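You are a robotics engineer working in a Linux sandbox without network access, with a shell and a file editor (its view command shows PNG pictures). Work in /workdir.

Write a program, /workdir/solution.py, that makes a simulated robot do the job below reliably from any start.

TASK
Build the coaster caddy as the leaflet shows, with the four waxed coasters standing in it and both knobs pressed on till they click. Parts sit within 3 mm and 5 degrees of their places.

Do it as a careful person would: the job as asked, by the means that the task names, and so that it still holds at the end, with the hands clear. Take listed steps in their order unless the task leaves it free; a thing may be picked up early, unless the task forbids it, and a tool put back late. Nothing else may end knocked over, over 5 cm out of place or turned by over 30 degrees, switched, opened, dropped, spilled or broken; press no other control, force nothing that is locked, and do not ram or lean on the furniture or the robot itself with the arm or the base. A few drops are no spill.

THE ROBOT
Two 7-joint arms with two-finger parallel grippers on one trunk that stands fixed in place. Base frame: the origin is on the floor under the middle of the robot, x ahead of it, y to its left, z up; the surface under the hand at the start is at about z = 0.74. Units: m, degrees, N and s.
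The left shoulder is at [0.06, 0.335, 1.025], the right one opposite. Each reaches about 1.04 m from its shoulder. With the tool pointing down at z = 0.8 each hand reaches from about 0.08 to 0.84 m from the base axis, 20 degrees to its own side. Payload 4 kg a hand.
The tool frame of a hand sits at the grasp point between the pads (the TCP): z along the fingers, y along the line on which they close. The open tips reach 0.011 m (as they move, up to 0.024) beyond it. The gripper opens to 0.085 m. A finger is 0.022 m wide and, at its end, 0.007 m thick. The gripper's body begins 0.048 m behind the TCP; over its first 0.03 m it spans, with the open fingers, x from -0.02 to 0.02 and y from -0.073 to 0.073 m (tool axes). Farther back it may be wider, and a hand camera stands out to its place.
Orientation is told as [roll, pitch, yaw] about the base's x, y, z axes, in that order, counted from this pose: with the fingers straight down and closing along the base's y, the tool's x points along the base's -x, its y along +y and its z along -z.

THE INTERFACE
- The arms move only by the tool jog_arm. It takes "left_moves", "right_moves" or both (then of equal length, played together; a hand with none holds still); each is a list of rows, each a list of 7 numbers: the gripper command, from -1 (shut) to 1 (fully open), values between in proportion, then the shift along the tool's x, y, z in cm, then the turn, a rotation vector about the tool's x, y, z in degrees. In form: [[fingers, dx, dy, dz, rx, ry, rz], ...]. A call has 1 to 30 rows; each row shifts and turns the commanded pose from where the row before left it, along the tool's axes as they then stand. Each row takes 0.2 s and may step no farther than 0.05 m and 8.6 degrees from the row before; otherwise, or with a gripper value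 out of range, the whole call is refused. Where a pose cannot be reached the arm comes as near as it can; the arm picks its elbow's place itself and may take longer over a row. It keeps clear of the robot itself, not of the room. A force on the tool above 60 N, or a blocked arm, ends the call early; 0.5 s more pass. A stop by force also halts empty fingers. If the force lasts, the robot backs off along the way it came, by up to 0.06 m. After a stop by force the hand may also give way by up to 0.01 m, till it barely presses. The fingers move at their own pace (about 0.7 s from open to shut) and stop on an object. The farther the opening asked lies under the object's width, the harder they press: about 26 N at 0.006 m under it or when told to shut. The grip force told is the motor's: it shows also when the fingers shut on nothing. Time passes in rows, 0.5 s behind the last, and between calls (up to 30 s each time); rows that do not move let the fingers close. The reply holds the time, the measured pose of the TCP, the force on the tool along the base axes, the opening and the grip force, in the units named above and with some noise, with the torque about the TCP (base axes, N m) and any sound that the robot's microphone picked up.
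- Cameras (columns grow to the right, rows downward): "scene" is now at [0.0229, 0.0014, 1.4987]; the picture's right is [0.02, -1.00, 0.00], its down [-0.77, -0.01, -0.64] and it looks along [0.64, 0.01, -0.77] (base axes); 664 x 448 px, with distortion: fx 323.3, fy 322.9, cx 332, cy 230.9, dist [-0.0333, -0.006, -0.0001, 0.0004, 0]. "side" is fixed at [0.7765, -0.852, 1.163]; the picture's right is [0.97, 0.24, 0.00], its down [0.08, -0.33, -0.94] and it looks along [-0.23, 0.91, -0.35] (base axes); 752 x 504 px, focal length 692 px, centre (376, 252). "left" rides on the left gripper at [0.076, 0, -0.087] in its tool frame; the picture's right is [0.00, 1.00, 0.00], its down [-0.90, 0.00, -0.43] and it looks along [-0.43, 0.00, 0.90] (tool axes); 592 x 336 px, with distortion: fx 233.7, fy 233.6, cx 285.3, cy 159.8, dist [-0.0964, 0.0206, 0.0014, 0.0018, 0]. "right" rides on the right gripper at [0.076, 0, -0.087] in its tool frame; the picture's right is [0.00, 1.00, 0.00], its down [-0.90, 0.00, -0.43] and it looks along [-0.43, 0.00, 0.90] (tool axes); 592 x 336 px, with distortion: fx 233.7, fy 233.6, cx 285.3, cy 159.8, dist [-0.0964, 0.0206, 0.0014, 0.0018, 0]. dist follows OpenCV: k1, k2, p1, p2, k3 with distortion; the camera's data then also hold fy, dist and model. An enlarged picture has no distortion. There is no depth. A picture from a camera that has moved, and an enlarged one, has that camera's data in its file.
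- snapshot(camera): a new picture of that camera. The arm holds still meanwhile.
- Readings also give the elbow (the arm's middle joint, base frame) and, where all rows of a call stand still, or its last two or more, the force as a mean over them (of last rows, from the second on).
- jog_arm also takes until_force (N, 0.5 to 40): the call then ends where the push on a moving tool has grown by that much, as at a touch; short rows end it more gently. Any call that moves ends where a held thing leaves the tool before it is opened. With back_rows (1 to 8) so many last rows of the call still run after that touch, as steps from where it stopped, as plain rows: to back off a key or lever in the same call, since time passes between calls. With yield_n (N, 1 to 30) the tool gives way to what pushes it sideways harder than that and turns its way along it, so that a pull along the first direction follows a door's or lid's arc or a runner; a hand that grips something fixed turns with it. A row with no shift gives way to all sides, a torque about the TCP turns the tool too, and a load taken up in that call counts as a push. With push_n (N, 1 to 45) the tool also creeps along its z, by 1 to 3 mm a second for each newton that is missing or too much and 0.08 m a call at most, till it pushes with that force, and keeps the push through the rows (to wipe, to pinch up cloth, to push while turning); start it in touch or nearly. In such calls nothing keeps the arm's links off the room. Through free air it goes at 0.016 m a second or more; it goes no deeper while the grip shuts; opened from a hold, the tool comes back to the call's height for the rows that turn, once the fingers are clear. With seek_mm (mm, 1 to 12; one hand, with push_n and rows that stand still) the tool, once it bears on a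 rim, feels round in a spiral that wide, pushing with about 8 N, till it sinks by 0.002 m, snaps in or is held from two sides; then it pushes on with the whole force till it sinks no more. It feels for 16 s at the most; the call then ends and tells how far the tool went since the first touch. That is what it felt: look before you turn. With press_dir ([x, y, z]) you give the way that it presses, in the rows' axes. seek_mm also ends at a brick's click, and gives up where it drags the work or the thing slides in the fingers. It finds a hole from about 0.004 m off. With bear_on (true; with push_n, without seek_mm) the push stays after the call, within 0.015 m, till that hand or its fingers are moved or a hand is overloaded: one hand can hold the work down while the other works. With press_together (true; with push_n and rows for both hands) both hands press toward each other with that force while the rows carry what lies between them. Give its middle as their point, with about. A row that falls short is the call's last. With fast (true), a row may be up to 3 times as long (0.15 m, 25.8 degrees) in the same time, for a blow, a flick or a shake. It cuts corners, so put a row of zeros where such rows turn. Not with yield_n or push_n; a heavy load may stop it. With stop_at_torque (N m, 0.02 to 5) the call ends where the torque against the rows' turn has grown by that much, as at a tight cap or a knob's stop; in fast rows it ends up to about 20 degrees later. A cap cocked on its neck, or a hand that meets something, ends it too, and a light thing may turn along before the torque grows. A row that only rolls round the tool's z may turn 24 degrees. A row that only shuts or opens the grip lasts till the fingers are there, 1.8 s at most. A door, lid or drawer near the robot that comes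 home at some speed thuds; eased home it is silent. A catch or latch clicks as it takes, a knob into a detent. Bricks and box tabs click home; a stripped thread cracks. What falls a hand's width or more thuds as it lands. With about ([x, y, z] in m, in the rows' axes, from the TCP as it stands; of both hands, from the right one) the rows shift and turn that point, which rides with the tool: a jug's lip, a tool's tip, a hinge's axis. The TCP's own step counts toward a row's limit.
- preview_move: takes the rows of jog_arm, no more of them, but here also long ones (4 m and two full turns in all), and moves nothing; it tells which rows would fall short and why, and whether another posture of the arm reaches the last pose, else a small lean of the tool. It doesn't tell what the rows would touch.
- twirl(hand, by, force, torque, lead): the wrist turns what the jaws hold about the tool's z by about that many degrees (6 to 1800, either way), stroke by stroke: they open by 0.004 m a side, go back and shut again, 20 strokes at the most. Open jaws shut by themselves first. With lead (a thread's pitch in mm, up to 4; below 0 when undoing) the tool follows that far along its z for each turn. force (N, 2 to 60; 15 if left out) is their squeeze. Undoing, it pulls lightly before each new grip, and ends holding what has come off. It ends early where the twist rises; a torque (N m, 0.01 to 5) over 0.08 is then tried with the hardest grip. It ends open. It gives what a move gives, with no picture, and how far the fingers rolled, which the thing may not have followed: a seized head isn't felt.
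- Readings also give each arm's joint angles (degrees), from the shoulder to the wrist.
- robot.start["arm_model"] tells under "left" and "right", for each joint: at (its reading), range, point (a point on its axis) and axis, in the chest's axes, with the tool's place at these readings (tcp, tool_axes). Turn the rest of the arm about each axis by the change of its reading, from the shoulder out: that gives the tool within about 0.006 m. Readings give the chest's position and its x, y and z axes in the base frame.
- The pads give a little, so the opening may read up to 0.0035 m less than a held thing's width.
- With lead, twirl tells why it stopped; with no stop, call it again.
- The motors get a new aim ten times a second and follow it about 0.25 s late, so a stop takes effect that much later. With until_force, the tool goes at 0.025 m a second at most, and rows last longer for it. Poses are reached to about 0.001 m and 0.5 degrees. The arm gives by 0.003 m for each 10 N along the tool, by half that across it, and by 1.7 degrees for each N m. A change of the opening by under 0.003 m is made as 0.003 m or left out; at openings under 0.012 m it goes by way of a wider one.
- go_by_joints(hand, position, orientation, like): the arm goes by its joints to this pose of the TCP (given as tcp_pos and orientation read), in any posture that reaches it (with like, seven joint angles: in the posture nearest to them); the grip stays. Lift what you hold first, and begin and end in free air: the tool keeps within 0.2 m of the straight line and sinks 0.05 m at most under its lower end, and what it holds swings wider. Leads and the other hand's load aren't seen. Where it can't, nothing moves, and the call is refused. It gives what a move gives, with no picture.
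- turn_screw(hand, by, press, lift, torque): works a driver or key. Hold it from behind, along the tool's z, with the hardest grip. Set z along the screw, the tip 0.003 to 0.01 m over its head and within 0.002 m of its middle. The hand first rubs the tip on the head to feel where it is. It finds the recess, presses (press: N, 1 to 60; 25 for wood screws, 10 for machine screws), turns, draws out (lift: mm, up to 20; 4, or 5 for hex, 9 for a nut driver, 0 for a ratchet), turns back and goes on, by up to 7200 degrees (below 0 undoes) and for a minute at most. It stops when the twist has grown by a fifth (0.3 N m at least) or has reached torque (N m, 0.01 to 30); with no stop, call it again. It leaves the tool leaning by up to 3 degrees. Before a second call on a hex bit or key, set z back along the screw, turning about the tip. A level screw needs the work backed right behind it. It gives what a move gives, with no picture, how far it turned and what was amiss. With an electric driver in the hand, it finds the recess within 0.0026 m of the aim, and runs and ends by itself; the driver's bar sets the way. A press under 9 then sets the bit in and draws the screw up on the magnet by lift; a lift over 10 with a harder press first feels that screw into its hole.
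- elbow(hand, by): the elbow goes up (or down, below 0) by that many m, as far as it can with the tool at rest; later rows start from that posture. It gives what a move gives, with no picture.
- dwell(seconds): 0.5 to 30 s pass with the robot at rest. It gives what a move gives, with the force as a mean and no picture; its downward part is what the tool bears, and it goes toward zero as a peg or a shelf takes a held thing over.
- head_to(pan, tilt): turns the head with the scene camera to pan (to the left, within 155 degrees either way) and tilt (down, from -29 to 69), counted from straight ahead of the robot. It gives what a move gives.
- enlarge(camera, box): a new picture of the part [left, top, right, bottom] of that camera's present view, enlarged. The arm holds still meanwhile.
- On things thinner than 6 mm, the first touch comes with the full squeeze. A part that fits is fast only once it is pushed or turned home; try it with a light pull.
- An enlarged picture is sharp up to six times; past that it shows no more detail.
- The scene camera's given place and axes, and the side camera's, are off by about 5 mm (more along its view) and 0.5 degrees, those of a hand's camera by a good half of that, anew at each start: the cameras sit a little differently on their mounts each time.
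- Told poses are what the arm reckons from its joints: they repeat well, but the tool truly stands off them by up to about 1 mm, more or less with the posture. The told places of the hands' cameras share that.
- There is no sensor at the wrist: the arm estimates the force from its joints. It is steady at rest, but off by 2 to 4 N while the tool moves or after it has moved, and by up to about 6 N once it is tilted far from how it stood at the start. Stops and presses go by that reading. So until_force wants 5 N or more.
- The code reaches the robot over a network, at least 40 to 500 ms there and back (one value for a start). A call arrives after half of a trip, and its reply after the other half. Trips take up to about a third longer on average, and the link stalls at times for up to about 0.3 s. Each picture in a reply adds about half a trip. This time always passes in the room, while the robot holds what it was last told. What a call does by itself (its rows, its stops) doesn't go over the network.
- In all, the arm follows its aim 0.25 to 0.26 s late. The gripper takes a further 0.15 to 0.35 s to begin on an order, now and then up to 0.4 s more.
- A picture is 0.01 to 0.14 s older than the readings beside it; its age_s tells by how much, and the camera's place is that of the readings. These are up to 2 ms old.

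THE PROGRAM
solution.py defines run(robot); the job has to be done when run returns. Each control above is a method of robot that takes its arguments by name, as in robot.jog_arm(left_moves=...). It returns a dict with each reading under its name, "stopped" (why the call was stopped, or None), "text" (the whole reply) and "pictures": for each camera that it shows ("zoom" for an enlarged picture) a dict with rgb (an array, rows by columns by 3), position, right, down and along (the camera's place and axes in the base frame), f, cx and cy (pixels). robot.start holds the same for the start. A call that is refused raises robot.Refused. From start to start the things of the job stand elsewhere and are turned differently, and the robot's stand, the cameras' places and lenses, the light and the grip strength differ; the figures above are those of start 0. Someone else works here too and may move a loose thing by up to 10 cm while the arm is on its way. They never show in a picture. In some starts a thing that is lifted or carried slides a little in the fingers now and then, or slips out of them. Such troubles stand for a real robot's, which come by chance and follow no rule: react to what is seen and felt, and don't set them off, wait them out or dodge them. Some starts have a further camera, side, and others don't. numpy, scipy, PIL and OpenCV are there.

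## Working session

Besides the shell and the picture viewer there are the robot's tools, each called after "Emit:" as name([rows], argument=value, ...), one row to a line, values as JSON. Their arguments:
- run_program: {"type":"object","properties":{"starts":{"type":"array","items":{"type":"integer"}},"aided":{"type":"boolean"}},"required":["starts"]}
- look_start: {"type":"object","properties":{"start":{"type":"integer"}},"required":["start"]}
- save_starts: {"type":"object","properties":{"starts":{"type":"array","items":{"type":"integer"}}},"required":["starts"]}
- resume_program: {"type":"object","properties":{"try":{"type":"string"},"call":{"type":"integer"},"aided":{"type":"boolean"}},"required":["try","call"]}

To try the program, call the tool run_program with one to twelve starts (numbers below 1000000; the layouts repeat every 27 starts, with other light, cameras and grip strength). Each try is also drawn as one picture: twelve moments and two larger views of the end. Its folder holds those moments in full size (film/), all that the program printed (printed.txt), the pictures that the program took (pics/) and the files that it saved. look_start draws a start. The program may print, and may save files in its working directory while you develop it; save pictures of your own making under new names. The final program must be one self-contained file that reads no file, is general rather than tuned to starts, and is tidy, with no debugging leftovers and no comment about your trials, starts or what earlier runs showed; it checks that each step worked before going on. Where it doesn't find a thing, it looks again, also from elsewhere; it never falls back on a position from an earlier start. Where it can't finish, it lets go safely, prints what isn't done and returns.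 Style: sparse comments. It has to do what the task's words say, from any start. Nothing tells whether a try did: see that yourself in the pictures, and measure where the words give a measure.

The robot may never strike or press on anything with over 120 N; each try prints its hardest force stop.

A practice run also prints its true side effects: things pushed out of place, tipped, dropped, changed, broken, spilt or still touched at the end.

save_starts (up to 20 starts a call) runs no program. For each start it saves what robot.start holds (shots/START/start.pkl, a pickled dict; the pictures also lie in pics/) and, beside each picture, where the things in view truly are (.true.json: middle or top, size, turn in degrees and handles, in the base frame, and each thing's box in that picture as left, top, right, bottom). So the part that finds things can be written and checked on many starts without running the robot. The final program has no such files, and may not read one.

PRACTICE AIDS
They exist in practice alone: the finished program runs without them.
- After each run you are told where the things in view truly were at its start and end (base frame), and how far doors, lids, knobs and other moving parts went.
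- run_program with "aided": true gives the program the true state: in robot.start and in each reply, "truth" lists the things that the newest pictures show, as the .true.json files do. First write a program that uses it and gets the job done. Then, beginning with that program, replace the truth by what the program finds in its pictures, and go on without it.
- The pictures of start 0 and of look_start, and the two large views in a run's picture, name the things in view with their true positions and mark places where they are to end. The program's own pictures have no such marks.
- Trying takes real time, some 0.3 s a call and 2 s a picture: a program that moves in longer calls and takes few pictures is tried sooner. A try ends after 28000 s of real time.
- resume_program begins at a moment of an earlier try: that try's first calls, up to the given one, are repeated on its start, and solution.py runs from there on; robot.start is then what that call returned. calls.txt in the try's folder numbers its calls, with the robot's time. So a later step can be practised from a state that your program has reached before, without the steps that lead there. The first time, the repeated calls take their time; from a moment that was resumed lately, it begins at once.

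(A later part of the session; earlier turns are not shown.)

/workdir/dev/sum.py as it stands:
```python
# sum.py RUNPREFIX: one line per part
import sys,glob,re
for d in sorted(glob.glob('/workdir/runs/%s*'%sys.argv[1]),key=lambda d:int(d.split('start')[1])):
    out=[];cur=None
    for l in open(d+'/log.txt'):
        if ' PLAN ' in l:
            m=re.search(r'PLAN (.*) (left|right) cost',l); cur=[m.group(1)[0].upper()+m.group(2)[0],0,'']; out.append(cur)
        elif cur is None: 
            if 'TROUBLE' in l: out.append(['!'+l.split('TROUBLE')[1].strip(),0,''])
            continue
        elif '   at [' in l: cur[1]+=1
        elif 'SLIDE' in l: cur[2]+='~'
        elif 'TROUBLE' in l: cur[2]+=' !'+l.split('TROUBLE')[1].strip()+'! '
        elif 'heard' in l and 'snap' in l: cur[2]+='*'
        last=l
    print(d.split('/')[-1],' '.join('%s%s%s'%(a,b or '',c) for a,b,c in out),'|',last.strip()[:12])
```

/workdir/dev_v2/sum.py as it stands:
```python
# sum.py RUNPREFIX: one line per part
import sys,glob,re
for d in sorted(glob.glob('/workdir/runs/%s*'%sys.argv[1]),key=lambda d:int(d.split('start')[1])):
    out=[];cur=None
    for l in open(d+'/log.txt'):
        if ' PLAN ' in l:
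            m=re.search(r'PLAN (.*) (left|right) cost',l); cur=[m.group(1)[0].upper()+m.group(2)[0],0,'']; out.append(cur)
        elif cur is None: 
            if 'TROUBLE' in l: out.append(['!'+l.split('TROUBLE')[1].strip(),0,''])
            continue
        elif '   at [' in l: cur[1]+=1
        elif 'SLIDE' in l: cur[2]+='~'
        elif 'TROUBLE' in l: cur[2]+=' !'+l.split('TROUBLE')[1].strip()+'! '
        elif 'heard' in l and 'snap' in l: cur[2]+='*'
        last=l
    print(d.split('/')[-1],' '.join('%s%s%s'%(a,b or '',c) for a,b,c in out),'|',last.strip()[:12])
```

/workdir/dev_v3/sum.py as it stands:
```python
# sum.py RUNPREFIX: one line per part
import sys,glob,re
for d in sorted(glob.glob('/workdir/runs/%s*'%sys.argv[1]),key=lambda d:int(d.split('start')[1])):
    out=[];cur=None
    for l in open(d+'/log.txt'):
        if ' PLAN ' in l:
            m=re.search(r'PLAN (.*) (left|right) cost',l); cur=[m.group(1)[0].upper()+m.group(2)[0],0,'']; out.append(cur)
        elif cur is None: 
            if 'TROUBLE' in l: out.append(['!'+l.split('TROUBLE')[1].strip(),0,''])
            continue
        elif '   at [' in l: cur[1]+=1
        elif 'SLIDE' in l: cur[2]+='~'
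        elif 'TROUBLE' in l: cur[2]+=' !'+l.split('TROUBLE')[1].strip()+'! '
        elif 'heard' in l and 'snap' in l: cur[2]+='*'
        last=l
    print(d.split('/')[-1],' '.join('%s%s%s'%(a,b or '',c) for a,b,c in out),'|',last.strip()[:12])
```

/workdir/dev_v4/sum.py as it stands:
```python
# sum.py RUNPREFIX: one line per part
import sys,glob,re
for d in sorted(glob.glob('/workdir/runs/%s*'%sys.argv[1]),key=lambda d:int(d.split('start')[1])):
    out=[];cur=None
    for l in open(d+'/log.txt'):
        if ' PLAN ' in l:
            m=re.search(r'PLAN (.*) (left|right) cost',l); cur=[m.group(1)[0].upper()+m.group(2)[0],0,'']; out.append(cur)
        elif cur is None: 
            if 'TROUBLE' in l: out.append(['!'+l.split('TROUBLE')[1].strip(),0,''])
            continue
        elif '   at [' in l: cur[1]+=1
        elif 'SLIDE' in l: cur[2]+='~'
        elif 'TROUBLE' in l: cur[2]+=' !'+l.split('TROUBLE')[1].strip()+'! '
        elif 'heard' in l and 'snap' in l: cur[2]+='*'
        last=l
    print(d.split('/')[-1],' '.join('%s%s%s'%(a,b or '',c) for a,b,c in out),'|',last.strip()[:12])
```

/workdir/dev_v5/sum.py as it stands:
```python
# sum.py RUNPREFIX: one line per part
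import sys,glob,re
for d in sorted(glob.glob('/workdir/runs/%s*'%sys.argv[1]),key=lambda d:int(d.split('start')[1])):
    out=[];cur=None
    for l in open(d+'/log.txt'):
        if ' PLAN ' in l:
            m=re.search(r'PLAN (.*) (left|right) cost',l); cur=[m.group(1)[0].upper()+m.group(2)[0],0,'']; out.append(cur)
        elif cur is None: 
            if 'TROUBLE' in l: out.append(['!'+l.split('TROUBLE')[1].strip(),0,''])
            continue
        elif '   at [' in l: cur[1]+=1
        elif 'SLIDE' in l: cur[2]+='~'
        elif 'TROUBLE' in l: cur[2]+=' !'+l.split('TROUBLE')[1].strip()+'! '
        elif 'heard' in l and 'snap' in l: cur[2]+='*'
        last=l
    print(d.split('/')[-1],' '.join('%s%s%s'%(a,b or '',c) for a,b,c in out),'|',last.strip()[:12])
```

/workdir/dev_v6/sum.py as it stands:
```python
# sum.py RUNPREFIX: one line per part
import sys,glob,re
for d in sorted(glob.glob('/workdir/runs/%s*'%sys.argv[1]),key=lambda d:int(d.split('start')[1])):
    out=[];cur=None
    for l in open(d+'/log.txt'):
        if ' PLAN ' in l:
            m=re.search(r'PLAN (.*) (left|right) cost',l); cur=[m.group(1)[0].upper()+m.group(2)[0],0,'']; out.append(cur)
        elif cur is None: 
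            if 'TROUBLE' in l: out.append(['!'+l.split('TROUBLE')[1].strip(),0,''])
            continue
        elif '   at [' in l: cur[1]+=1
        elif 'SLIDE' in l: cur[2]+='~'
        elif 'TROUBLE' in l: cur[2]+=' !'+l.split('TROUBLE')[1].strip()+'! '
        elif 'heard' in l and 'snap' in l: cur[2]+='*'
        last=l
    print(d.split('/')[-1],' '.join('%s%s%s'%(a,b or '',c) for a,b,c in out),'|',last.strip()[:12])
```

Emit:
run_program(starts=[74,75,76,77,78,79,80,81,82,83,84,85], aided=true)

```text
start 74: the program ran to its end; ended at 567 s after 295 calls; force stops 0; side effects: none; picture: runs/047_start74/film.png
truly, at the start (base frame, m): caddy base middle [0.485, -0.09, 0.75], turned -90.0 degrees; waxed coaster middle [0.485, 0.199, 0.792], turned 0.0 degrees; waxed coaster middle [0.485, 0.153, 0.792], turned 0.0 degrees; waxed coaster middle [0.485, 0.107, 0.792], turned 0.0 degrees; waxed coaster middle [0.485, 0.061, 0.792], turned 0.0 degrees; caddy end piece middle [0.485, -0.273, 0.83], turned -90.0 degrees; caddy rail middle [0.294, 0.037, 0.751], turned 82.0 degrees; caddy end piece middle [0.485, -0.337, 0.83], turned -90.0 degrees; caddy rail middle [0.369, 0.15, 0.751], turned -76.0 degrees; caddy handle bar middle [0.359, -0.058, 0.746], turned -92.0 degrees; caddy knob middle [0.316, -0.302, 0.751], turned -167.0 degrees; caddy knob middle [0.547, -0.383, 0.751], turned 147.0 degrees; coaster caddy leaflet middle [0.682, -0.041, 0.873], turned -87.0 degrees; red hose plug middle [0.445, -0.478, 0.747], turned -90.0 degrees; red hose plug middle [0.445, -0.532, 0.747], turned -90.0 degrees; red trainer hose middle [0.353, -0.543, 0.744]
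truly, at the end (base frame, m): caddy base middle [0.477, -0.091, 0.75], turned -90.0 degrees; waxed coaster middle [0.477, -0.13, 0.793], turned 0.0 degrees; waxed coaster middle [0.477, -0.105, 0.793], turned 0.0 degrees; waxed coaster middle [0.477, -0.078, 0.793], turned 0.0 degrees; waxed coaster middle [0.477, -0.052, 0.793], turned 0.0 degrees; caddy end piece middle [0.477, -0.025, 0.831], turned -90.0 degrees; caddy rail middle [0.422, -0.091, 0.787], turned 90.0 degrees; caddy end piece middle [0.477, -0.158, 0.831], turned -90.0 degrees; caddy rail middle [0.532, -0.091, 0.787], turned -90.0 degrees; caddy handle bar middle [0.477, -0.092, 0.898], turned -90.0 degrees; caddy knob middle [0.477, -0.025, 0.915], turned 163.0 degrees; caddy knob middle [0.477, -0.158, 0.915], turned 177.0 degrees; green trainer hose middle [0.353, -0.655, 0.744]

start 75: the program ran to its end; ended at 622 s after 323 calls; force stops 0; side effects: none; picture: runs/047_start75/film.png
truly, at the start (base frame, m): caddy base middle [0.377, -0.197, 0.75], turned -124.0 degrees; waxed coaster middle [0.435, 0.099, 0.792], turned 0.0 degrees; waxed coaster middle [0.435, 0.053, 0.792], turned 0.0 degrees; waxed coaster middle [0.435, 0.007, 0.792], turned 0.0 degrees; waxed coaster middle [0.435, -0.039, 0.792], turned 0.0 degrees; caddy end piece middle [0.435, -0.373, 0.83], turned -90.0 degrees; caddy rail middle [0.229, -0.021, 0.751], turned -93.0 degrees; caddy end piece middle [0.435, -0.437, 0.83], turned -90.0 degrees; caddy rail middle [0.312, 0.02, 0.751], turned -105.0 degrees; caddy handle bar middle [0.328, -0.504, 0.746], turned 171.0 degrees; caddy knob middle [0.55, -0.495, 0.751], turned 132.0 degrees; caddy knob middle [0.332, -0.355, 0.751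], turned 126.0 degrees; coaster caddy leaflet middle [0.637, -0.181, 0.873], turned -94.0 degrees; red hose plug middle [0.395, -0.578, 0.747], turned -90.0 degrees; red hose plug middle [0.395, -0.632, 0.747], turned -90.0 degrees; green hose plug middle [0.395, -0.69, 0.747], turned -90.0 degrees
truly, at the end (base frame, m): caddy base middle [0.381, -0.202, 0.75], turned -124.0 degrees; waxed coaster middle [0.359, -0.234, 0.793], turned -34.0 degrees; waxed coaster middle [0.373, -0.213, 0.793], turned -34.0 degrees; waxed coaster middle [0.388, -0.191, 0.793], turned -34.0 degrees; waxed coaster middle [0.402, -0.169, 0.793], turned -33.0 degrees; caddy end piece middle [0.417, -0.147, 0.831], turned -124.0 degrees; caddy rail middle [0.335, -0.171, 0.787], turned -124.0 degrees; caddy end piece middle [0.344, -0.257, 0.831], turned -123.0 degrees; caddy rail middle [0.427, -0.232, 0.787], turned -124.0 degrees; caddy handle bar middle [0.381, -0.202, 0.898], turned -124.0 degrees; caddy knob middle [0.344, -0.258, 0.915], turned 161.0 degrees; caddy knob middle [0.418, -0.147, 0.915], turned 101.0 degrees; green trainer hose middle [0.303, -0.755, 0.744]; red trainer hose middle [0.303, -0.643, 0.744]; green hose plug middle [0.395, -0.744, 0.747], turned -90.0 degrees; green hose plug middle [0.395, -0.69, 0.747], turned -90.0 degrees

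start 76: the program ran to its end; ended at 796 s after 379 calls; force stops 0; side effects: none; picture: runs/047_start76/film.png
truly, at the start (base frame, m): caddy base middle [0.68, -0.001, 0.75], turned 137.0 degrees; waxed coaster middle [0.45, 0.236, 0.792], turned 45.0 degrees; waxed coaster middle [0.482, 0.204, 0.792], turned 45.0 degrees; waxed coaster middle [0.515, 0.171, 0.792], turned 45.0 degrees; waxed coaster middle [0.547, 0.139, 0.792], turned 45.0 degrees; caddy end piece middle [0.783, -0.098, 0.83], turned -45.0 degrees; caddy rail middle [0.424, 0.017, 0.751], turned -49.0 degrees; caddy end piece middle [0.829, -0.143, 0.83], turned -45.0 degrees; caddy rail middle [0.406, 0.107, 0.751], turned -48.0 degrees; caddy handle bar middle [0.582, -0.139, 0.746], turned 134.0 degrees; caddy knob middle [0.585, -0.057, 0.751], turned -6.0 degrees; caddy knob middle [0.681, -0.21, 0.751], turned 37.0 degrees; coaster caddy leaflet middle [0.825, 0.14, 0.873], turned -49.0 degrees
truly, at the end (base frame, m): caddy base middle [0.679, -0.007, 0.75], turned 138.0 degrees; waxed coaster middle [0.708, -0.033, 0.793], turned 48.0 degrees; waxed coaster middle [0.689, -0.016, 0.793], turned 48.0 degrees; waxed coaster middle [0.67, 0.002, 0.793], turned 48.0 degrees; waxed coaster middle [0.65, 0.019, 0.793], turned 48.0 degrees; caddy end piece middle [0.63, 0.037, 0.831], turned -42.0 degrees; caddy rail middle [0.642, -0.048, 0.787], turned -42.0 degrees; caddy end piece middle [0.728, -0.051, 0.831], turned -42.0 degrees; caddy rail middle [0.716, 0.034, 0.787], turned 138.0 degrees; caddy handle bar middle [0.679, -0.007, 0.898], turned 138.0 degrees; caddy knob middle [0.728, -0.052, 0.915], turned -21.0 degrees; caddy knob middle [0.629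, 0.037, 0.915], turned 149.0 degrees

start 77: the program ran to its end; ended at 836 s after 437 calls; force stops 0; side effects: none; picture: runs/047_start77/film.png
truly, at the start (base frame, m): caddy base middle [0.461, -0.073, 0.75], turned -2.0 degrees; waxed coaster middle [0.485, 0.249, 0.792], turned 0.0 degrees; waxed coaster middle [0.485, 0.203, 0.792], turned 0.0 degrees; waxed coaster middle [0.485, 0.157, 0.792], turned 0.0 degrees; waxed coaster middle [0.485, 0.111, 0.792], turned 0.0 degrees; caddy end piece middle [0.485, -0.223, 0.83], turned -90.0 degrees; caddy rail middle [0.308, 0.095, 0.751], turned -77.0 degrees; caddy end piece middle [0.485, -0.287, 0.83], turned -90.0 degrees; caddy rail middle [0.382, 0.182, 0.751], turned -91.0 degrees; caddy handle bar middle [0.306, -0.09, 0.746], turned 76.0 degrees; caddy knob middle [0.492, -0.357, 0.751], turned 58.0 degrees; caddy knob middle [0.324, -0.263, 0.751], turned -114.0 degrees; coaster caddy leaflet middle [0.701, -0.034, 0.873], turned -90.0 degrees; red hose plug middle [0.445, -0.428, 0.747], turned -90.0 degrees; red hose plug middle [0.445, -0.482, 0.747], turned -90.0 degrees
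truly, at the end (base frame, m): caddy base middle [0.442, -0.024, 0.75], turned 23.0 degrees; waxed coaster middle [0.478, -0.009, 0.793], turned -66.0 degrees; waxed coaster middle [0.454, -0.019, 0.793], turned -67.0 degrees; waxed coaster middle [0.43, -0.029, 0.793], turned -67.0 degrees; waxed coaster middle [0.406, -0.04, 0.793], turned -67.0 degrees; caddy end piece middle [0.382, -0.05, 0.831], turned -157.0 degrees; caddy rail middle [0.421, 0.027, 0.787], turned -156.0 degrees; caddy end piece middle [0.503, 0.002, 0.831], turned 23.0 degrees; caddy rail middle [0.464, -0.075, 0.787], turned -156.0 degrees; caddy handle bar middle [0.442, -0.025, 0.898], turned 24.0 degrees; caddy knob middle [0.503, 0.002, 0.915], turned 81.0 degrees; caddy knob middle [0.382, -0.05, 0.915], turned -87.0 degrees; green trainer hose middle [0.353, -0.605, 0.744]

start 78: the program ran to its end; ended at 614 s after 300 calls; force stops 0; side effects: none; picture: runs/047_start78/film.png
truly, at the start (base frame, m): caddy base middle [0.432, -0.092, 0.75], turned -90.0 degrees; waxed coaster middle [0.435, 0.199, 0.792], turned 0.0 degrees; waxed coaster middle [0.435, 0.153, 0.792], turned 0.0 degrees; waxed coaster middle [0.435, 0.107, 0.792], turned 0.0 degrees; waxed coaster middle [0.435, 0.061, 0.792], turned 0.0 degrees; caddy end piece middle [0.435, -0.273, 0.83], turned -90.0 degrees; caddy rail middle [0.271, 0.103, 0.751], turned -95.0 degrees; caddy end piece middle [0.435, -0.337, 0.83], turned -90.0 degrees; caddy rail middle [0.324, 0.138, 0.751], turned -89.0 degrees; caddy handle bar middle [0.292, -0.084, 0.746], turned -79.0 degrees; caddy knob middle [0.305, -0.242, 0.751], turned 174.0 degrees; caddy knob middle [0.301, -0.297, 0.751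], turned 48.0 degrees; coaster caddy leaflet middle [0.633, -0.078, 0.873], turned -93.0 degrees; red hose plug middle [0.395, -0.478, 0.747], turned -90.0 degrees; red hose plug middle [0.395, -0.532, 0.747], turned -90.0 degrees; red trainer hose middle [0.303, -0.543, 0.744]
truly, at the end (base frame, m): caddy base middle [0.434, -0.095, 0.75], turned -89.0 degrees; waxed coaster middle [0.432, -0.056, 0.793], turned 0.0 degrees; waxed coaster middle [0.433, -0.082, 0.793], turned 1.0 degrees; waxed coaster middle [0.434, -0.108, 0.793], turned 1.0 degrees; waxed coaster middle [0.434, -0.134, 0.793], turned 1.0 degrees; caddy end piece middle [0.433, -0.028, 0.831], turned -89.0 degrees; caddy rail middle [0.378, -0.096, 0.787], turned -89.0 degrees; caddy end piece middle [0.434, -0.161, 0.831], turned -89.0 degrees; caddy rail middle [0.489, -0.094, 0.787], turned -89.0 degrees; caddy handle bar middle [0.434, -0.095, 0.898], turned -90.0 degrees; caddy knob middle [0.433, -0.028, 0.915], turned -164.0 degrees; caddy knob middle [0.434, -0.161, 0.915], turned 76.0 degrees; green trainer hose middle [0.303, -0.655, 0.744]; red trainer hose middle [0.303, -0.543, 0.744]; green hose plug middle [0.395, -0.644, 0.747], turned -90.0 degrees

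start 79: the program ran to its end; ended at 697 s after 319 calls; force stops 0; side effects: none; picture: runs/047_start79/film.png
truly, at the start (base frame, m): caddy base middle [0.53, -0.133, 0.75], turned -84.0 degrees; waxed coaster middle [0.535, 0.199, 0.792], turned 0.0 degrees; waxed coaster middle [0.535, 0.153, 0.792], turned 0.0 degrees; waxed coaster middle [0.535, 0.107, 0.792], turned 0.0 degrees; waxed coaster middle [0.535, 0.061, 0.792], turned 0.0 degrees; caddy end piece middle [0.535, -0.273, 0.83], turned -90.0 degrees; caddy rail middle [0.365, 0.119, 0.751], turned -74.0 degrees; caddy end piece middle [0.535, -0.337, 0.83], turned -90.0 degrees; caddy rail middle [0.441, 0.136, 0.751], turned -93.0 degrees; caddy handle bar middle [0.376, -0.068, 0.746], turned -82.0 degrees; caddy knob middle [0.427, -0.276, 0.751], turned -114.0 degrees; caddy knob middle [0.397, -0.214, 0.751], turned 57.0 degrees; coaster caddy leaflet middle [0.726, -0.051, 0.873], turned -92.0 degrees; red hose plug middle [0.495, -0.478, 0.747], turned -90.0 degrees; red hose plug middle [0.495, -0.532, 0.747], turned -90.0 degrees; red trainer hose middle [0.403, -0.543, 0.744]
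truly, at the end (base frame, m): caddy base middle [0.53, -0.134, 0.75], turned -84.0 degrees; waxed coaster middle [0.534, -0.172, 0.793], turned 5.0 degrees; waxed coaster middle [0.531, -0.147, 0.793], turned 6.0 degrees; waxed coaster middle [0.529, -0.121, 0.793], turned 6.0 degrees; waxed coaster middle [0.526, -0.095, 0.793], turned 6.0 degrees; caddy end piece middle [0.523, -0.068, 0.831], turned -84.0 degrees; caddy rail middle [0.475, -0.139, 0.787], turned -84.0 degrees; caddy end piece middle [0.537, -0.2, 0.831], turned -84.0 degrees; caddy rail middle [0.585, -0.128, 0.787], turned -84.0 degrees; caddy handle bar middle [0.53, -0.134, 0.898], turned -84.0 degrees; caddy knob middle [0.537, -0.201, 0.915], turned -106.0 degrees; caddy knob middle [0.523, -0.068, 0.915], turned 63.0 degrees; green trainer hose middle [0.403, -0.655, 0.744]

start 80: the program ran to its end; ended at 917 s after 436 calls; force stops 0; side effects: none; picture: runs/047_start80/film.png
truly, at the start (base frame, m): caddy base middle [0.441, -0.126, 0.75], turned 71.0 degrees; waxed coaster middle [0.435, 0.199, 0.792], turned 0.0 degrees; waxed coaster middle [0.435, 0.153, 0.792], turned 0.0 degrees; waxed coaster middle [0.435, 0.107, 0.792], turned 0.0 degrees; waxed coaster middle [0.435, 0.061, 0.792], turned 0.0 degrees; caddy end piece middle [0.435, -0.273, 0.83], turned -90.0 degrees; caddy rail middle [0.251, 0.083, 0.751], turned 99.0 degrees; caddy end piece middle [0.435, -0.337, 0.83], turned -90.0 degrees; caddy rail middle [0.342, 0.106, 0.751], turned -95.0 degrees; caddy handle bar middle [0.319, -0.396, 0.746], turned -4.0 degrees; caddy knob middle [0.24, -0.162, 0.751], turned 3.0 degrees; caddy knob middle [0.324, -0.263, 0.751], turned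 -28.0 degrees; red hose plug middle [0.395, -0.478, 0.747], turned -90.0 degrees; red hose plug middle [0.395, -0.532, 0.747], turned -90.0 degrees; coaster caddy leaflet middle [0.644, -0.09, 0.873], turned -90.0 degrees; green hose plug middle [0.395, -0.59, 0.747], turned -90.0 degrees
truly, at the end (base frame, m): caddy base middle [0.442, -0.129, 0.75], turned 72.0 degrees; waxed coaster middle [0.454, -0.092, 0.793], turned -18.0 degrees; waxed coaster middle [0.446, -0.116, 0.793], turned -18.0 degrees; waxed coaster middle [0.438, -0.141, 0.793], turned -18.0 degrees; waxed coaster middle [0.43, -0.166, 0.793], turned -18.0 degrees; caddy end piece middle [0.463, -0.066, 0.831], turned -108.0 degrees; caddy rail middle [0.389, -0.112, 0.787], turned 72.0 degrees; caddy end piece middle [0.421, -0.192, 0.831], turned -108.0 degrees; caddy rail middle [0.494, -0.147, 0.787], turned -108.0 degrees; caddy handle bar middle [0.442, -0.129, 0.898], turned 72.0 degrees; caddy knob middle [0.463, -0.066, 0.915], turned 18.0 degrees; caddy knob middle [0.421, -0.192, 0.915], turned -17.0 degrees; green trainer hose middle [0.303, -0.655, 0.744]; red trainer hose middle [0.303, -0.543, 0.744]; green hose plug middle [0.395, -0.644, 0.747], turned -90.0 degrees

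start 81: the program ran to its end; ended at 630 s after 313 calls; force stops 0; side effects: none; picture: runs/047_start81/film.png
truly, at the start (base frame, m): caddy base middle [0.67, 0.028, 0.75], turned -44.0 degrees; waxed coaster middle [0.45, 0.236, 0.792], turned 45.0 degrees; waxed coaster middle [0.482, 0.204, 0.792], turned 45.0 degrees; waxed coaster middle [0.515, 0.171, 0.792], turned 45.0 degrees; waxed coaster middle [0.547, 0.139, 0.792], turned 45.0 degrees; caddy end piece middle [0.783, -0.098, 0.83], turned -45.0 degrees; caddy rail middle [0.433, 0.063, 0.751], turned -12.0 degrees; caddy end piece middle [0.829, -0.143, 0.83], turned -45.0 degrees; caddy rail middle [0.594, -0.054, 0.751], turned 137.0 degrees; caddy handle bar middle [0.668, -0.19, 0.746], turned -43.0 degrees; caddy knob middle [0.85, -0.244, 0.751], turned 105.0 degrees; caddy knob middle [0.533, -0.119, 0.751], turned 132.0 degrees; coaster caddy leaflet middle [0.833, 0.122, 0.873], turned -45.0 degrees
truly, at the end (base frame, m): caddy base middle [0.667, 0.022, 0.75], turned -43.0 degrees; waxed coaster middle [0.695, -0.005, 0.793], turned 47.0 degrees; waxed coaster middle [0.676, 0.013, 0.793], turned 47.0 degrees; waxed coaster middle [0.657, 0.031, 0.793], turned 47.0 degrees; waxed coaster middle [0.639, 0.048, 0.793], turned 47.0 degrees; caddy end piece middle [0.619, 0.067, 0.831], turned -43.0 degrees; caddy rail middle [0.704, 0.061, 0.787], turned 136.0 degrees; caddy end piece middle [0.714, -0.024, 0.831], turned -43.0 degrees; caddy rail middle [0.628, -0.019, 0.787], turned 137.0 degrees; caddy handle bar middle [0.666, 0.021, 0.898], turned -43.0 degrees; caddy knob middle [0.714, -0.024, 0.915], turned 92.0 degrees; caddy knob middle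 [0.619, 0.067, 0.915], turned 149.0 degrees

start 82: the program ran to its end; ended at 640 s after 309 calls; force stops 0; side effects: none; picture: runs/047_start82/film.png
truly, at the start (base frame, m): caddy base middle [0.477, -0.079, 0.75], turned 97.0 degrees; waxed coaster middle [0.485, 0.249, 0.792], turned 0.0 degrees; waxed coaster middle [0.485, 0.203, 0.792], turned 0.0 degrees; waxed coaster middle [0.485, 0.157, 0.792], turned 0.0 degrees; waxed coaster middle [0.485, 0.111, 0.792], turned 0.0 degrees; caddy end piece middle [0.485, -0.223, 0.83], turned -90.0 degrees; caddy rail middle [0.315, 0.171, 0.751], turned -84.0 degrees; caddy end piece middle [0.485, -0.287, 0.83], turned -90.0 degrees; caddy rail middle [0.38, 0.125, 0.751], turned 97.0 degrees; caddy handle bar middle [0.321, -0.085, 0.746], turned 62.0 degrees; caddy knob middle [0.499, -0.403, 0.751], turned 93.0 degrees; caddy knob middle [0.383, -0.26, 0.751], turned 174.0 degrees; coaster caddy leaflet middle [0.687, -0.013, 0.873], turned -93.0 degrees; red hose plug middle [0.445, -0.428, 0.747], turned -90.0 degrees; red hose plug middle [0.445, -0.482, 0.747], turned -90.0 degrees; red trainer hose middle [0.353, -0.493, 0.744]
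truly, at the end (base frame, m): caddy base middle [0.481, -0.076, 0.75], turned 97.0 degrees; waxed coaster middle [0.477, -0.037, 0.793], turned -173.0 degrees; waxed coaster middle [0.479, -0.063, 0.793], turned -173.0 degrees; waxed coaster middle [0.483, -0.089, 0.793], turned -173.0 degrees; waxed coaster middle [0.486, -0.115, 0.793], turned -173.0 degrees; caddy end piece middle [0.473, -0.01, 0.831], turned -83.0 degrees; caddy rail middle [0.426, -0.083, 0.787], turned -83.0 degrees; caddy end piece middle [0.489, -0.142, 0.831], turned -83.0 degrees; caddy rail middle [0.536, -0.069, 0.787], turned 97.0 degrees; caddy handle bar middle [0.481, -0.076, 0.898], turned 97.0 degrees; caddy knob middle [0.473, -0.01, 0.915], turned 139.0 degrees; caddy knob middle [0.489, -0.142, 0.915], turned -179.0 degrees; green trainer hose middle [0.353, -0.605, 0.744]

start 83: the program ran to its end; ended at 1563 s after 1046 calls; force stops 0; side effects: none; picture: runs/047_start83/film.png
truly, at the start (base frame, m): caddy base middle [0.647, 0.034, 0.75], turned 131.0 degrees; waxed coaster middle [0.45, 0.236, 0.792], turned 45.0 degrees; waxed coaster middle [0.482, 0.204, 0.792], turned 45.0 degrees; waxed coaster middle [0.515, 0.171, 0.792], turned 45.0 degrees; waxed coaster middle [0.547, 0.139, 0.792], turned 45.0 degrees; caddy end piece middle [0.783, -0.098, 0.83], turned -45.0 degrees; caddy rail middle [0.43, -0.032, 0.751], turned -39.0 degrees; caddy end piece middle [0.829, -0.143, 0.83], turned -45.0 degrees; caddy rail middle [0.484, -0.001, 0.751], turned -55.0 degrees; caddy handle bar middle [0.612, -0.143, 0.746], turned -71.0 degrees; caddy knob middle [0.736, -0.094, 0.751], turned 158.0 degrees; caddy knob middle [0.894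, -0.059, 0.751], turned -170.0 degrees; coaster caddy leaflet middle [0.771, 0.196, 0.873], turned -44.0 degrees
truly, at the end (base frame, m): caddy base middle [0.651, 0.034, 0.75], turned 133.0 degrees; waxed coaster middle [0.677, 0.006, 0.793], turned 43.0 degrees; waxed coaster middle [0.659, 0.024, 0.793], turned 43.0 degrees; waxed coaster middle [0.642, 0.044, 0.793], turned 43.0 degrees; waxed coaster middle [0.625, 0.063, 0.793], turned 43.0 degrees; caddy end piece middle [0.606, 0.082, 0.831], turned -47.0 degrees; caddy rail middle [0.692, 0.071, 0.787], turned -47.0 degrees; caddy end piece middle [0.697, -0.014, 0.831], turned -47.0 degrees; caddy rail middle [0.611, -0.004, 0.787], turned -47.0 degrees; caddy handle bar middle [0.651, 0.034, 0.898], turned -46.0 degrees; caddy knob middle [0.606, 0.082, 0.915], turned -127.0 degrees; caddy knob middle [0.864, -0.286, 0.75], turned 129.0 degrees
Stopped: the knob can't be reached. Not fitted: 1 x knob

start 84: the program ran to its end; ended at 828 s after 422 calls; force stops 0; side effects: none; picture: runs/047_start84/film.png
truly, at the start (base frame, m): caddy base middle [0.526, -0.04, 0.75], turned -169.0 degrees; waxed coaster middle [0.535, 0.299, 0.792], turned 0.0 degrees; waxed coaster middle [0.535, 0.253, 0.792], turned 0.0 degrees; waxed coaster middle [0.535, 0.207, 0.792], turned 0.0 degrees; waxed coaster middle [0.535, 0.161, 0.792], turned 0.0 degrees; caddy end piece middle [0.535, -0.173, 0.83], turned -90.0 degrees; caddy rail middle [0.379, 0.212, 0.751], turned -82.0 degrees; caddy end piece middle [0.535, -0.237, 0.83], turned -90.0 degrees; caddy rail middle [0.436, 0.165, 0.751], turned -76.0 degrees; caddy handle bar middle [0.388, -0.1, 0.746], turned 91.0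 degrees; caddy knob middle [0.43, -0.276, 0.751], turned 85.0 degrees; caddy knob middle [0.359, 0.073, 0.751], turned 94.0 degrees; coaster caddy leaflet middle [0.744, -0.008, 0.873], turned -90.0 degrees; red hose plug middle [0.495, -0.378, 0.747], turned -90.0 degrees; red hose plug middle [0.495, -0.432, 0.747], turned -90.0 degrees
truly, at the end (base frame, m): caddy base middle [0.528, -0.034, 0.75], turned -169.0 degrees; waxed coaster middle [0.566, -0.026, 0.793], turned -79.0 degrees; waxed coaster middle [0.541, -0.031, 0.793], turned -79.0 degrees; waxed coaster middle [0.515, -0.037, 0.793], turned -79.0 degrees; waxed coaster middle [0.49, -0.042, 0.793], turned -79.0 degrees; caddy end piece middle [0.593, -0.021, 0.831], turned -169.0 degrees; caddy rail middle [0.517, 0.02, 0.787], turned -168.0 degrees; caddy end piece middle [0.464, -0.048, 0.831], turned 11.0 degrees; caddy rail middle [0.539, -0.088, 0.787], turned -169.0 degrees; caddy handle bar middle [0.528, -0.034, 0.898], turned 12.0 degrees; caddy knob middle [0.593, -0.021, 0.915], turned 93.0 degrees; caddy knob middle [0.463, -0.048, 0.916], turned 78.0 degrees

start 85: the program ran to its end; ended at 558 s after 299 calls; force stops 0; side effects: none; picture: runs/047_start85/film.png
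truly, at the start (base frame, m): caddy base middle [0.529, -0.089, 0.75], turned 90.0 degrees; waxed coaster middle [0.535, 0.249, 0.792], turned 0.0 degrees; waxed coaster middle [0.535, 0.203, 0.792], turned 0.0 degrees; waxed coaster middle [0.535, 0.157, 0.792], turned 0.0 degrees; waxed coaster middle [0.535, 0.111, 0.792], turned 0.0 degrees; caddy end piece middle [0.535, -0.223, 0.83], turned -90.0 degrees; caddy rail middle [0.354, 0.12, 0.751], turned -108.0 degrees; caddy end piece middle [0.535, -0.287, 0.83], turned -90.0 degrees; caddy rail middle [0.417, 0.179, 0.751], turned -90.0 degrees; caddy handle bar middle [0.388, -0.089, 0.746], turned -105.0 degrees; caddy knob middle [0.499, 0.054, 0.751], turned 51.0 degrees; caddy knob middle [0.379, -0.2, 0.751], turned 13.0 degrees; red hose plug middle [0.495, -0.428, 0.747], turned -90.0 degrees; coaster caddy leaflet middle [0.725, -0.031, 0.873], turned -89.0 degrees; red hose plug middle [0.495, -0.482, 0.747], turned -90.0 degrees; red trainer hose middle [0.403, -0.493, 0.744]
truly, at the end (base frame, m): caddy base middle [0.523, -0.087, 0.75], turned 89.0 degrees; waxed coaster middle [0.522, -0.126, 0.793], turned -1.0 degrees; waxed coaster middle [0.522, -0.1, 0.793], turned -1.0 degrees; waxed coaster middle [0.523, -0.073, 0.793], turned -1.0 degrees; waxed coaster middle [0.523, -0.048, 0.793], turned -1.0 degrees; caddy end piece middle [0.524, -0.021, 0.831], turned -91.0 degrees; caddy rail middle [0.468, -0.086, 0.787], turned -91.0 degrees; caddy end piece middle [0.522, -0.153, 0.831], turned -91.0 degrees; caddy rail middle [0.578, -0.088, 0.787], turned -91.0 degrees; caddy handle bar middle [0.522, -0.087, 0.898], turned -91.0 degrees; caddy knob middle [0.524, -0.021, 0.915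], turned 45.0 degrees; caddy knob middle [0.522, -0.153, 0.915], turned 12.0 degrees
```

```bash
cd /workdir && cp -r dev dev_v7 && python3 dev/sum.py 047 | cut -c1-900 && wc -l dev/p*.py
```

```text
047_start74 Er2 Er2 Rr2 Rr2 Cr4 Cr4 Cr4 Cr5 Hr2 Kr2* Kr3* | 705 end
047_start75 Er2 Er2 Rr2 Rr2 Cr4 Cr4 Cr~ !the coaster slid in the fingers!  Cr4 Cr4 Hr2 Kr4* Kr3* | 747 end
047_start76 Er2 Er2 Rr2 Rl2 Cl~ !the coaster slid in the fingers!  Cl4 Cr6 !the coaster doesn't sit right!  Cr4 Cr4 !the coaster doesn't sit right!  Hr2 Kr2* Kr2* | 879 end
047_start77 Er2 Er~ !the end piece slid in the fingers!  Er Er2 Rr2 Rr3 Cr~ !the coaster slid in the fingers!  Cr4 Cr !the coaster slipped out!  Cl4 Cl4 Cl4 Hl Hl2 Kl3* Kr2* | 943 end
047_start78 Er2 Er2 Rr2 Rr2 Cr4 Cr4 Cr5 Cr4 Hr2 Kl2* Kl2* | 748 end
047_start79 Er2 Er3 Rr2 Rr2 Cr4 Cr4 Cr6 Cr~ !the coaster slid in the fingers!  Cr4 Hr2 Kr4* Kr2* | 788 end
047_start80 Er2 Er2 Rr2 Rr2 Cr~ !the coaster slid in the fingers!  Cr4 Cr4 Cr4 Cr6 Hr !the right hand was stopped: stopped in row 13 (right hand): the force on the tool changed by as much as was asked; the commanded pose now lies on the row's line, as far along as the tool got!  Hl !the left hand was stopped: the pose is out of reach!  Hr2 Kl2* Kl2* | 1001 end
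047_start81 Er2 Er2 Rr2 Rl2 Cl4 Cl4 Cr4 Cr4 Hl2 Kl2* Kr2* | 734 end
047_start82 Er2 Er2 Rr2 Rr2 Cr4 Cr4 Cr4 Cl4 Hl2 Kr2* Kr5* | 739 end
047_start83 Er2 Er2 Rr2 Rl2 Cl !the coaster slipped out!  Cl4 Cl5 Cl5 Cl4 Hl2 Kr !the knob slipped out!  Kr3* Kr69 !the knob didn't go home!  Kr~ !the knob slid in the fingers!  Kr~ !the knob slid in the fingers!  Kr69 !the knob didn't go home!  Kr~ !the knob slid in the fingers!  Kr3 !the knob doesn't sit right!  !the knob can't be reached!  !the knob can't be reached!  !the knob can't be reached!  !the knob can't be reached!  !the knob can't be reached!  !the knob can't be reached!  !the left hand was stopped: the pose is out of reach!  !the knob can't be reached!  | 2251 end
047_start84 Er2 Er2 Rr2 Rr2 Cr !the coaster slipped out!  Cl !the coaster slipped out!  Cl~ !the coaster slid in the fingers!  Cl4 Cr4 Cr4 Cl4 Hl2 Kl2* Kr2* | 912 end
047_start85 Er2 Er2 Rr2 Rr2 Cr4 Cr4 Cr4 Cr4 Hr2 Kr2* Kr3* | 682 end
   345 dev/p1_geom.py
   434 dev/p2_vision.py
   264 dev/p3_arm.py
   368 dev/p4_kit.py
   671 dev/p5_job.py
    46 dev/plan_test.py
  2128 total
```

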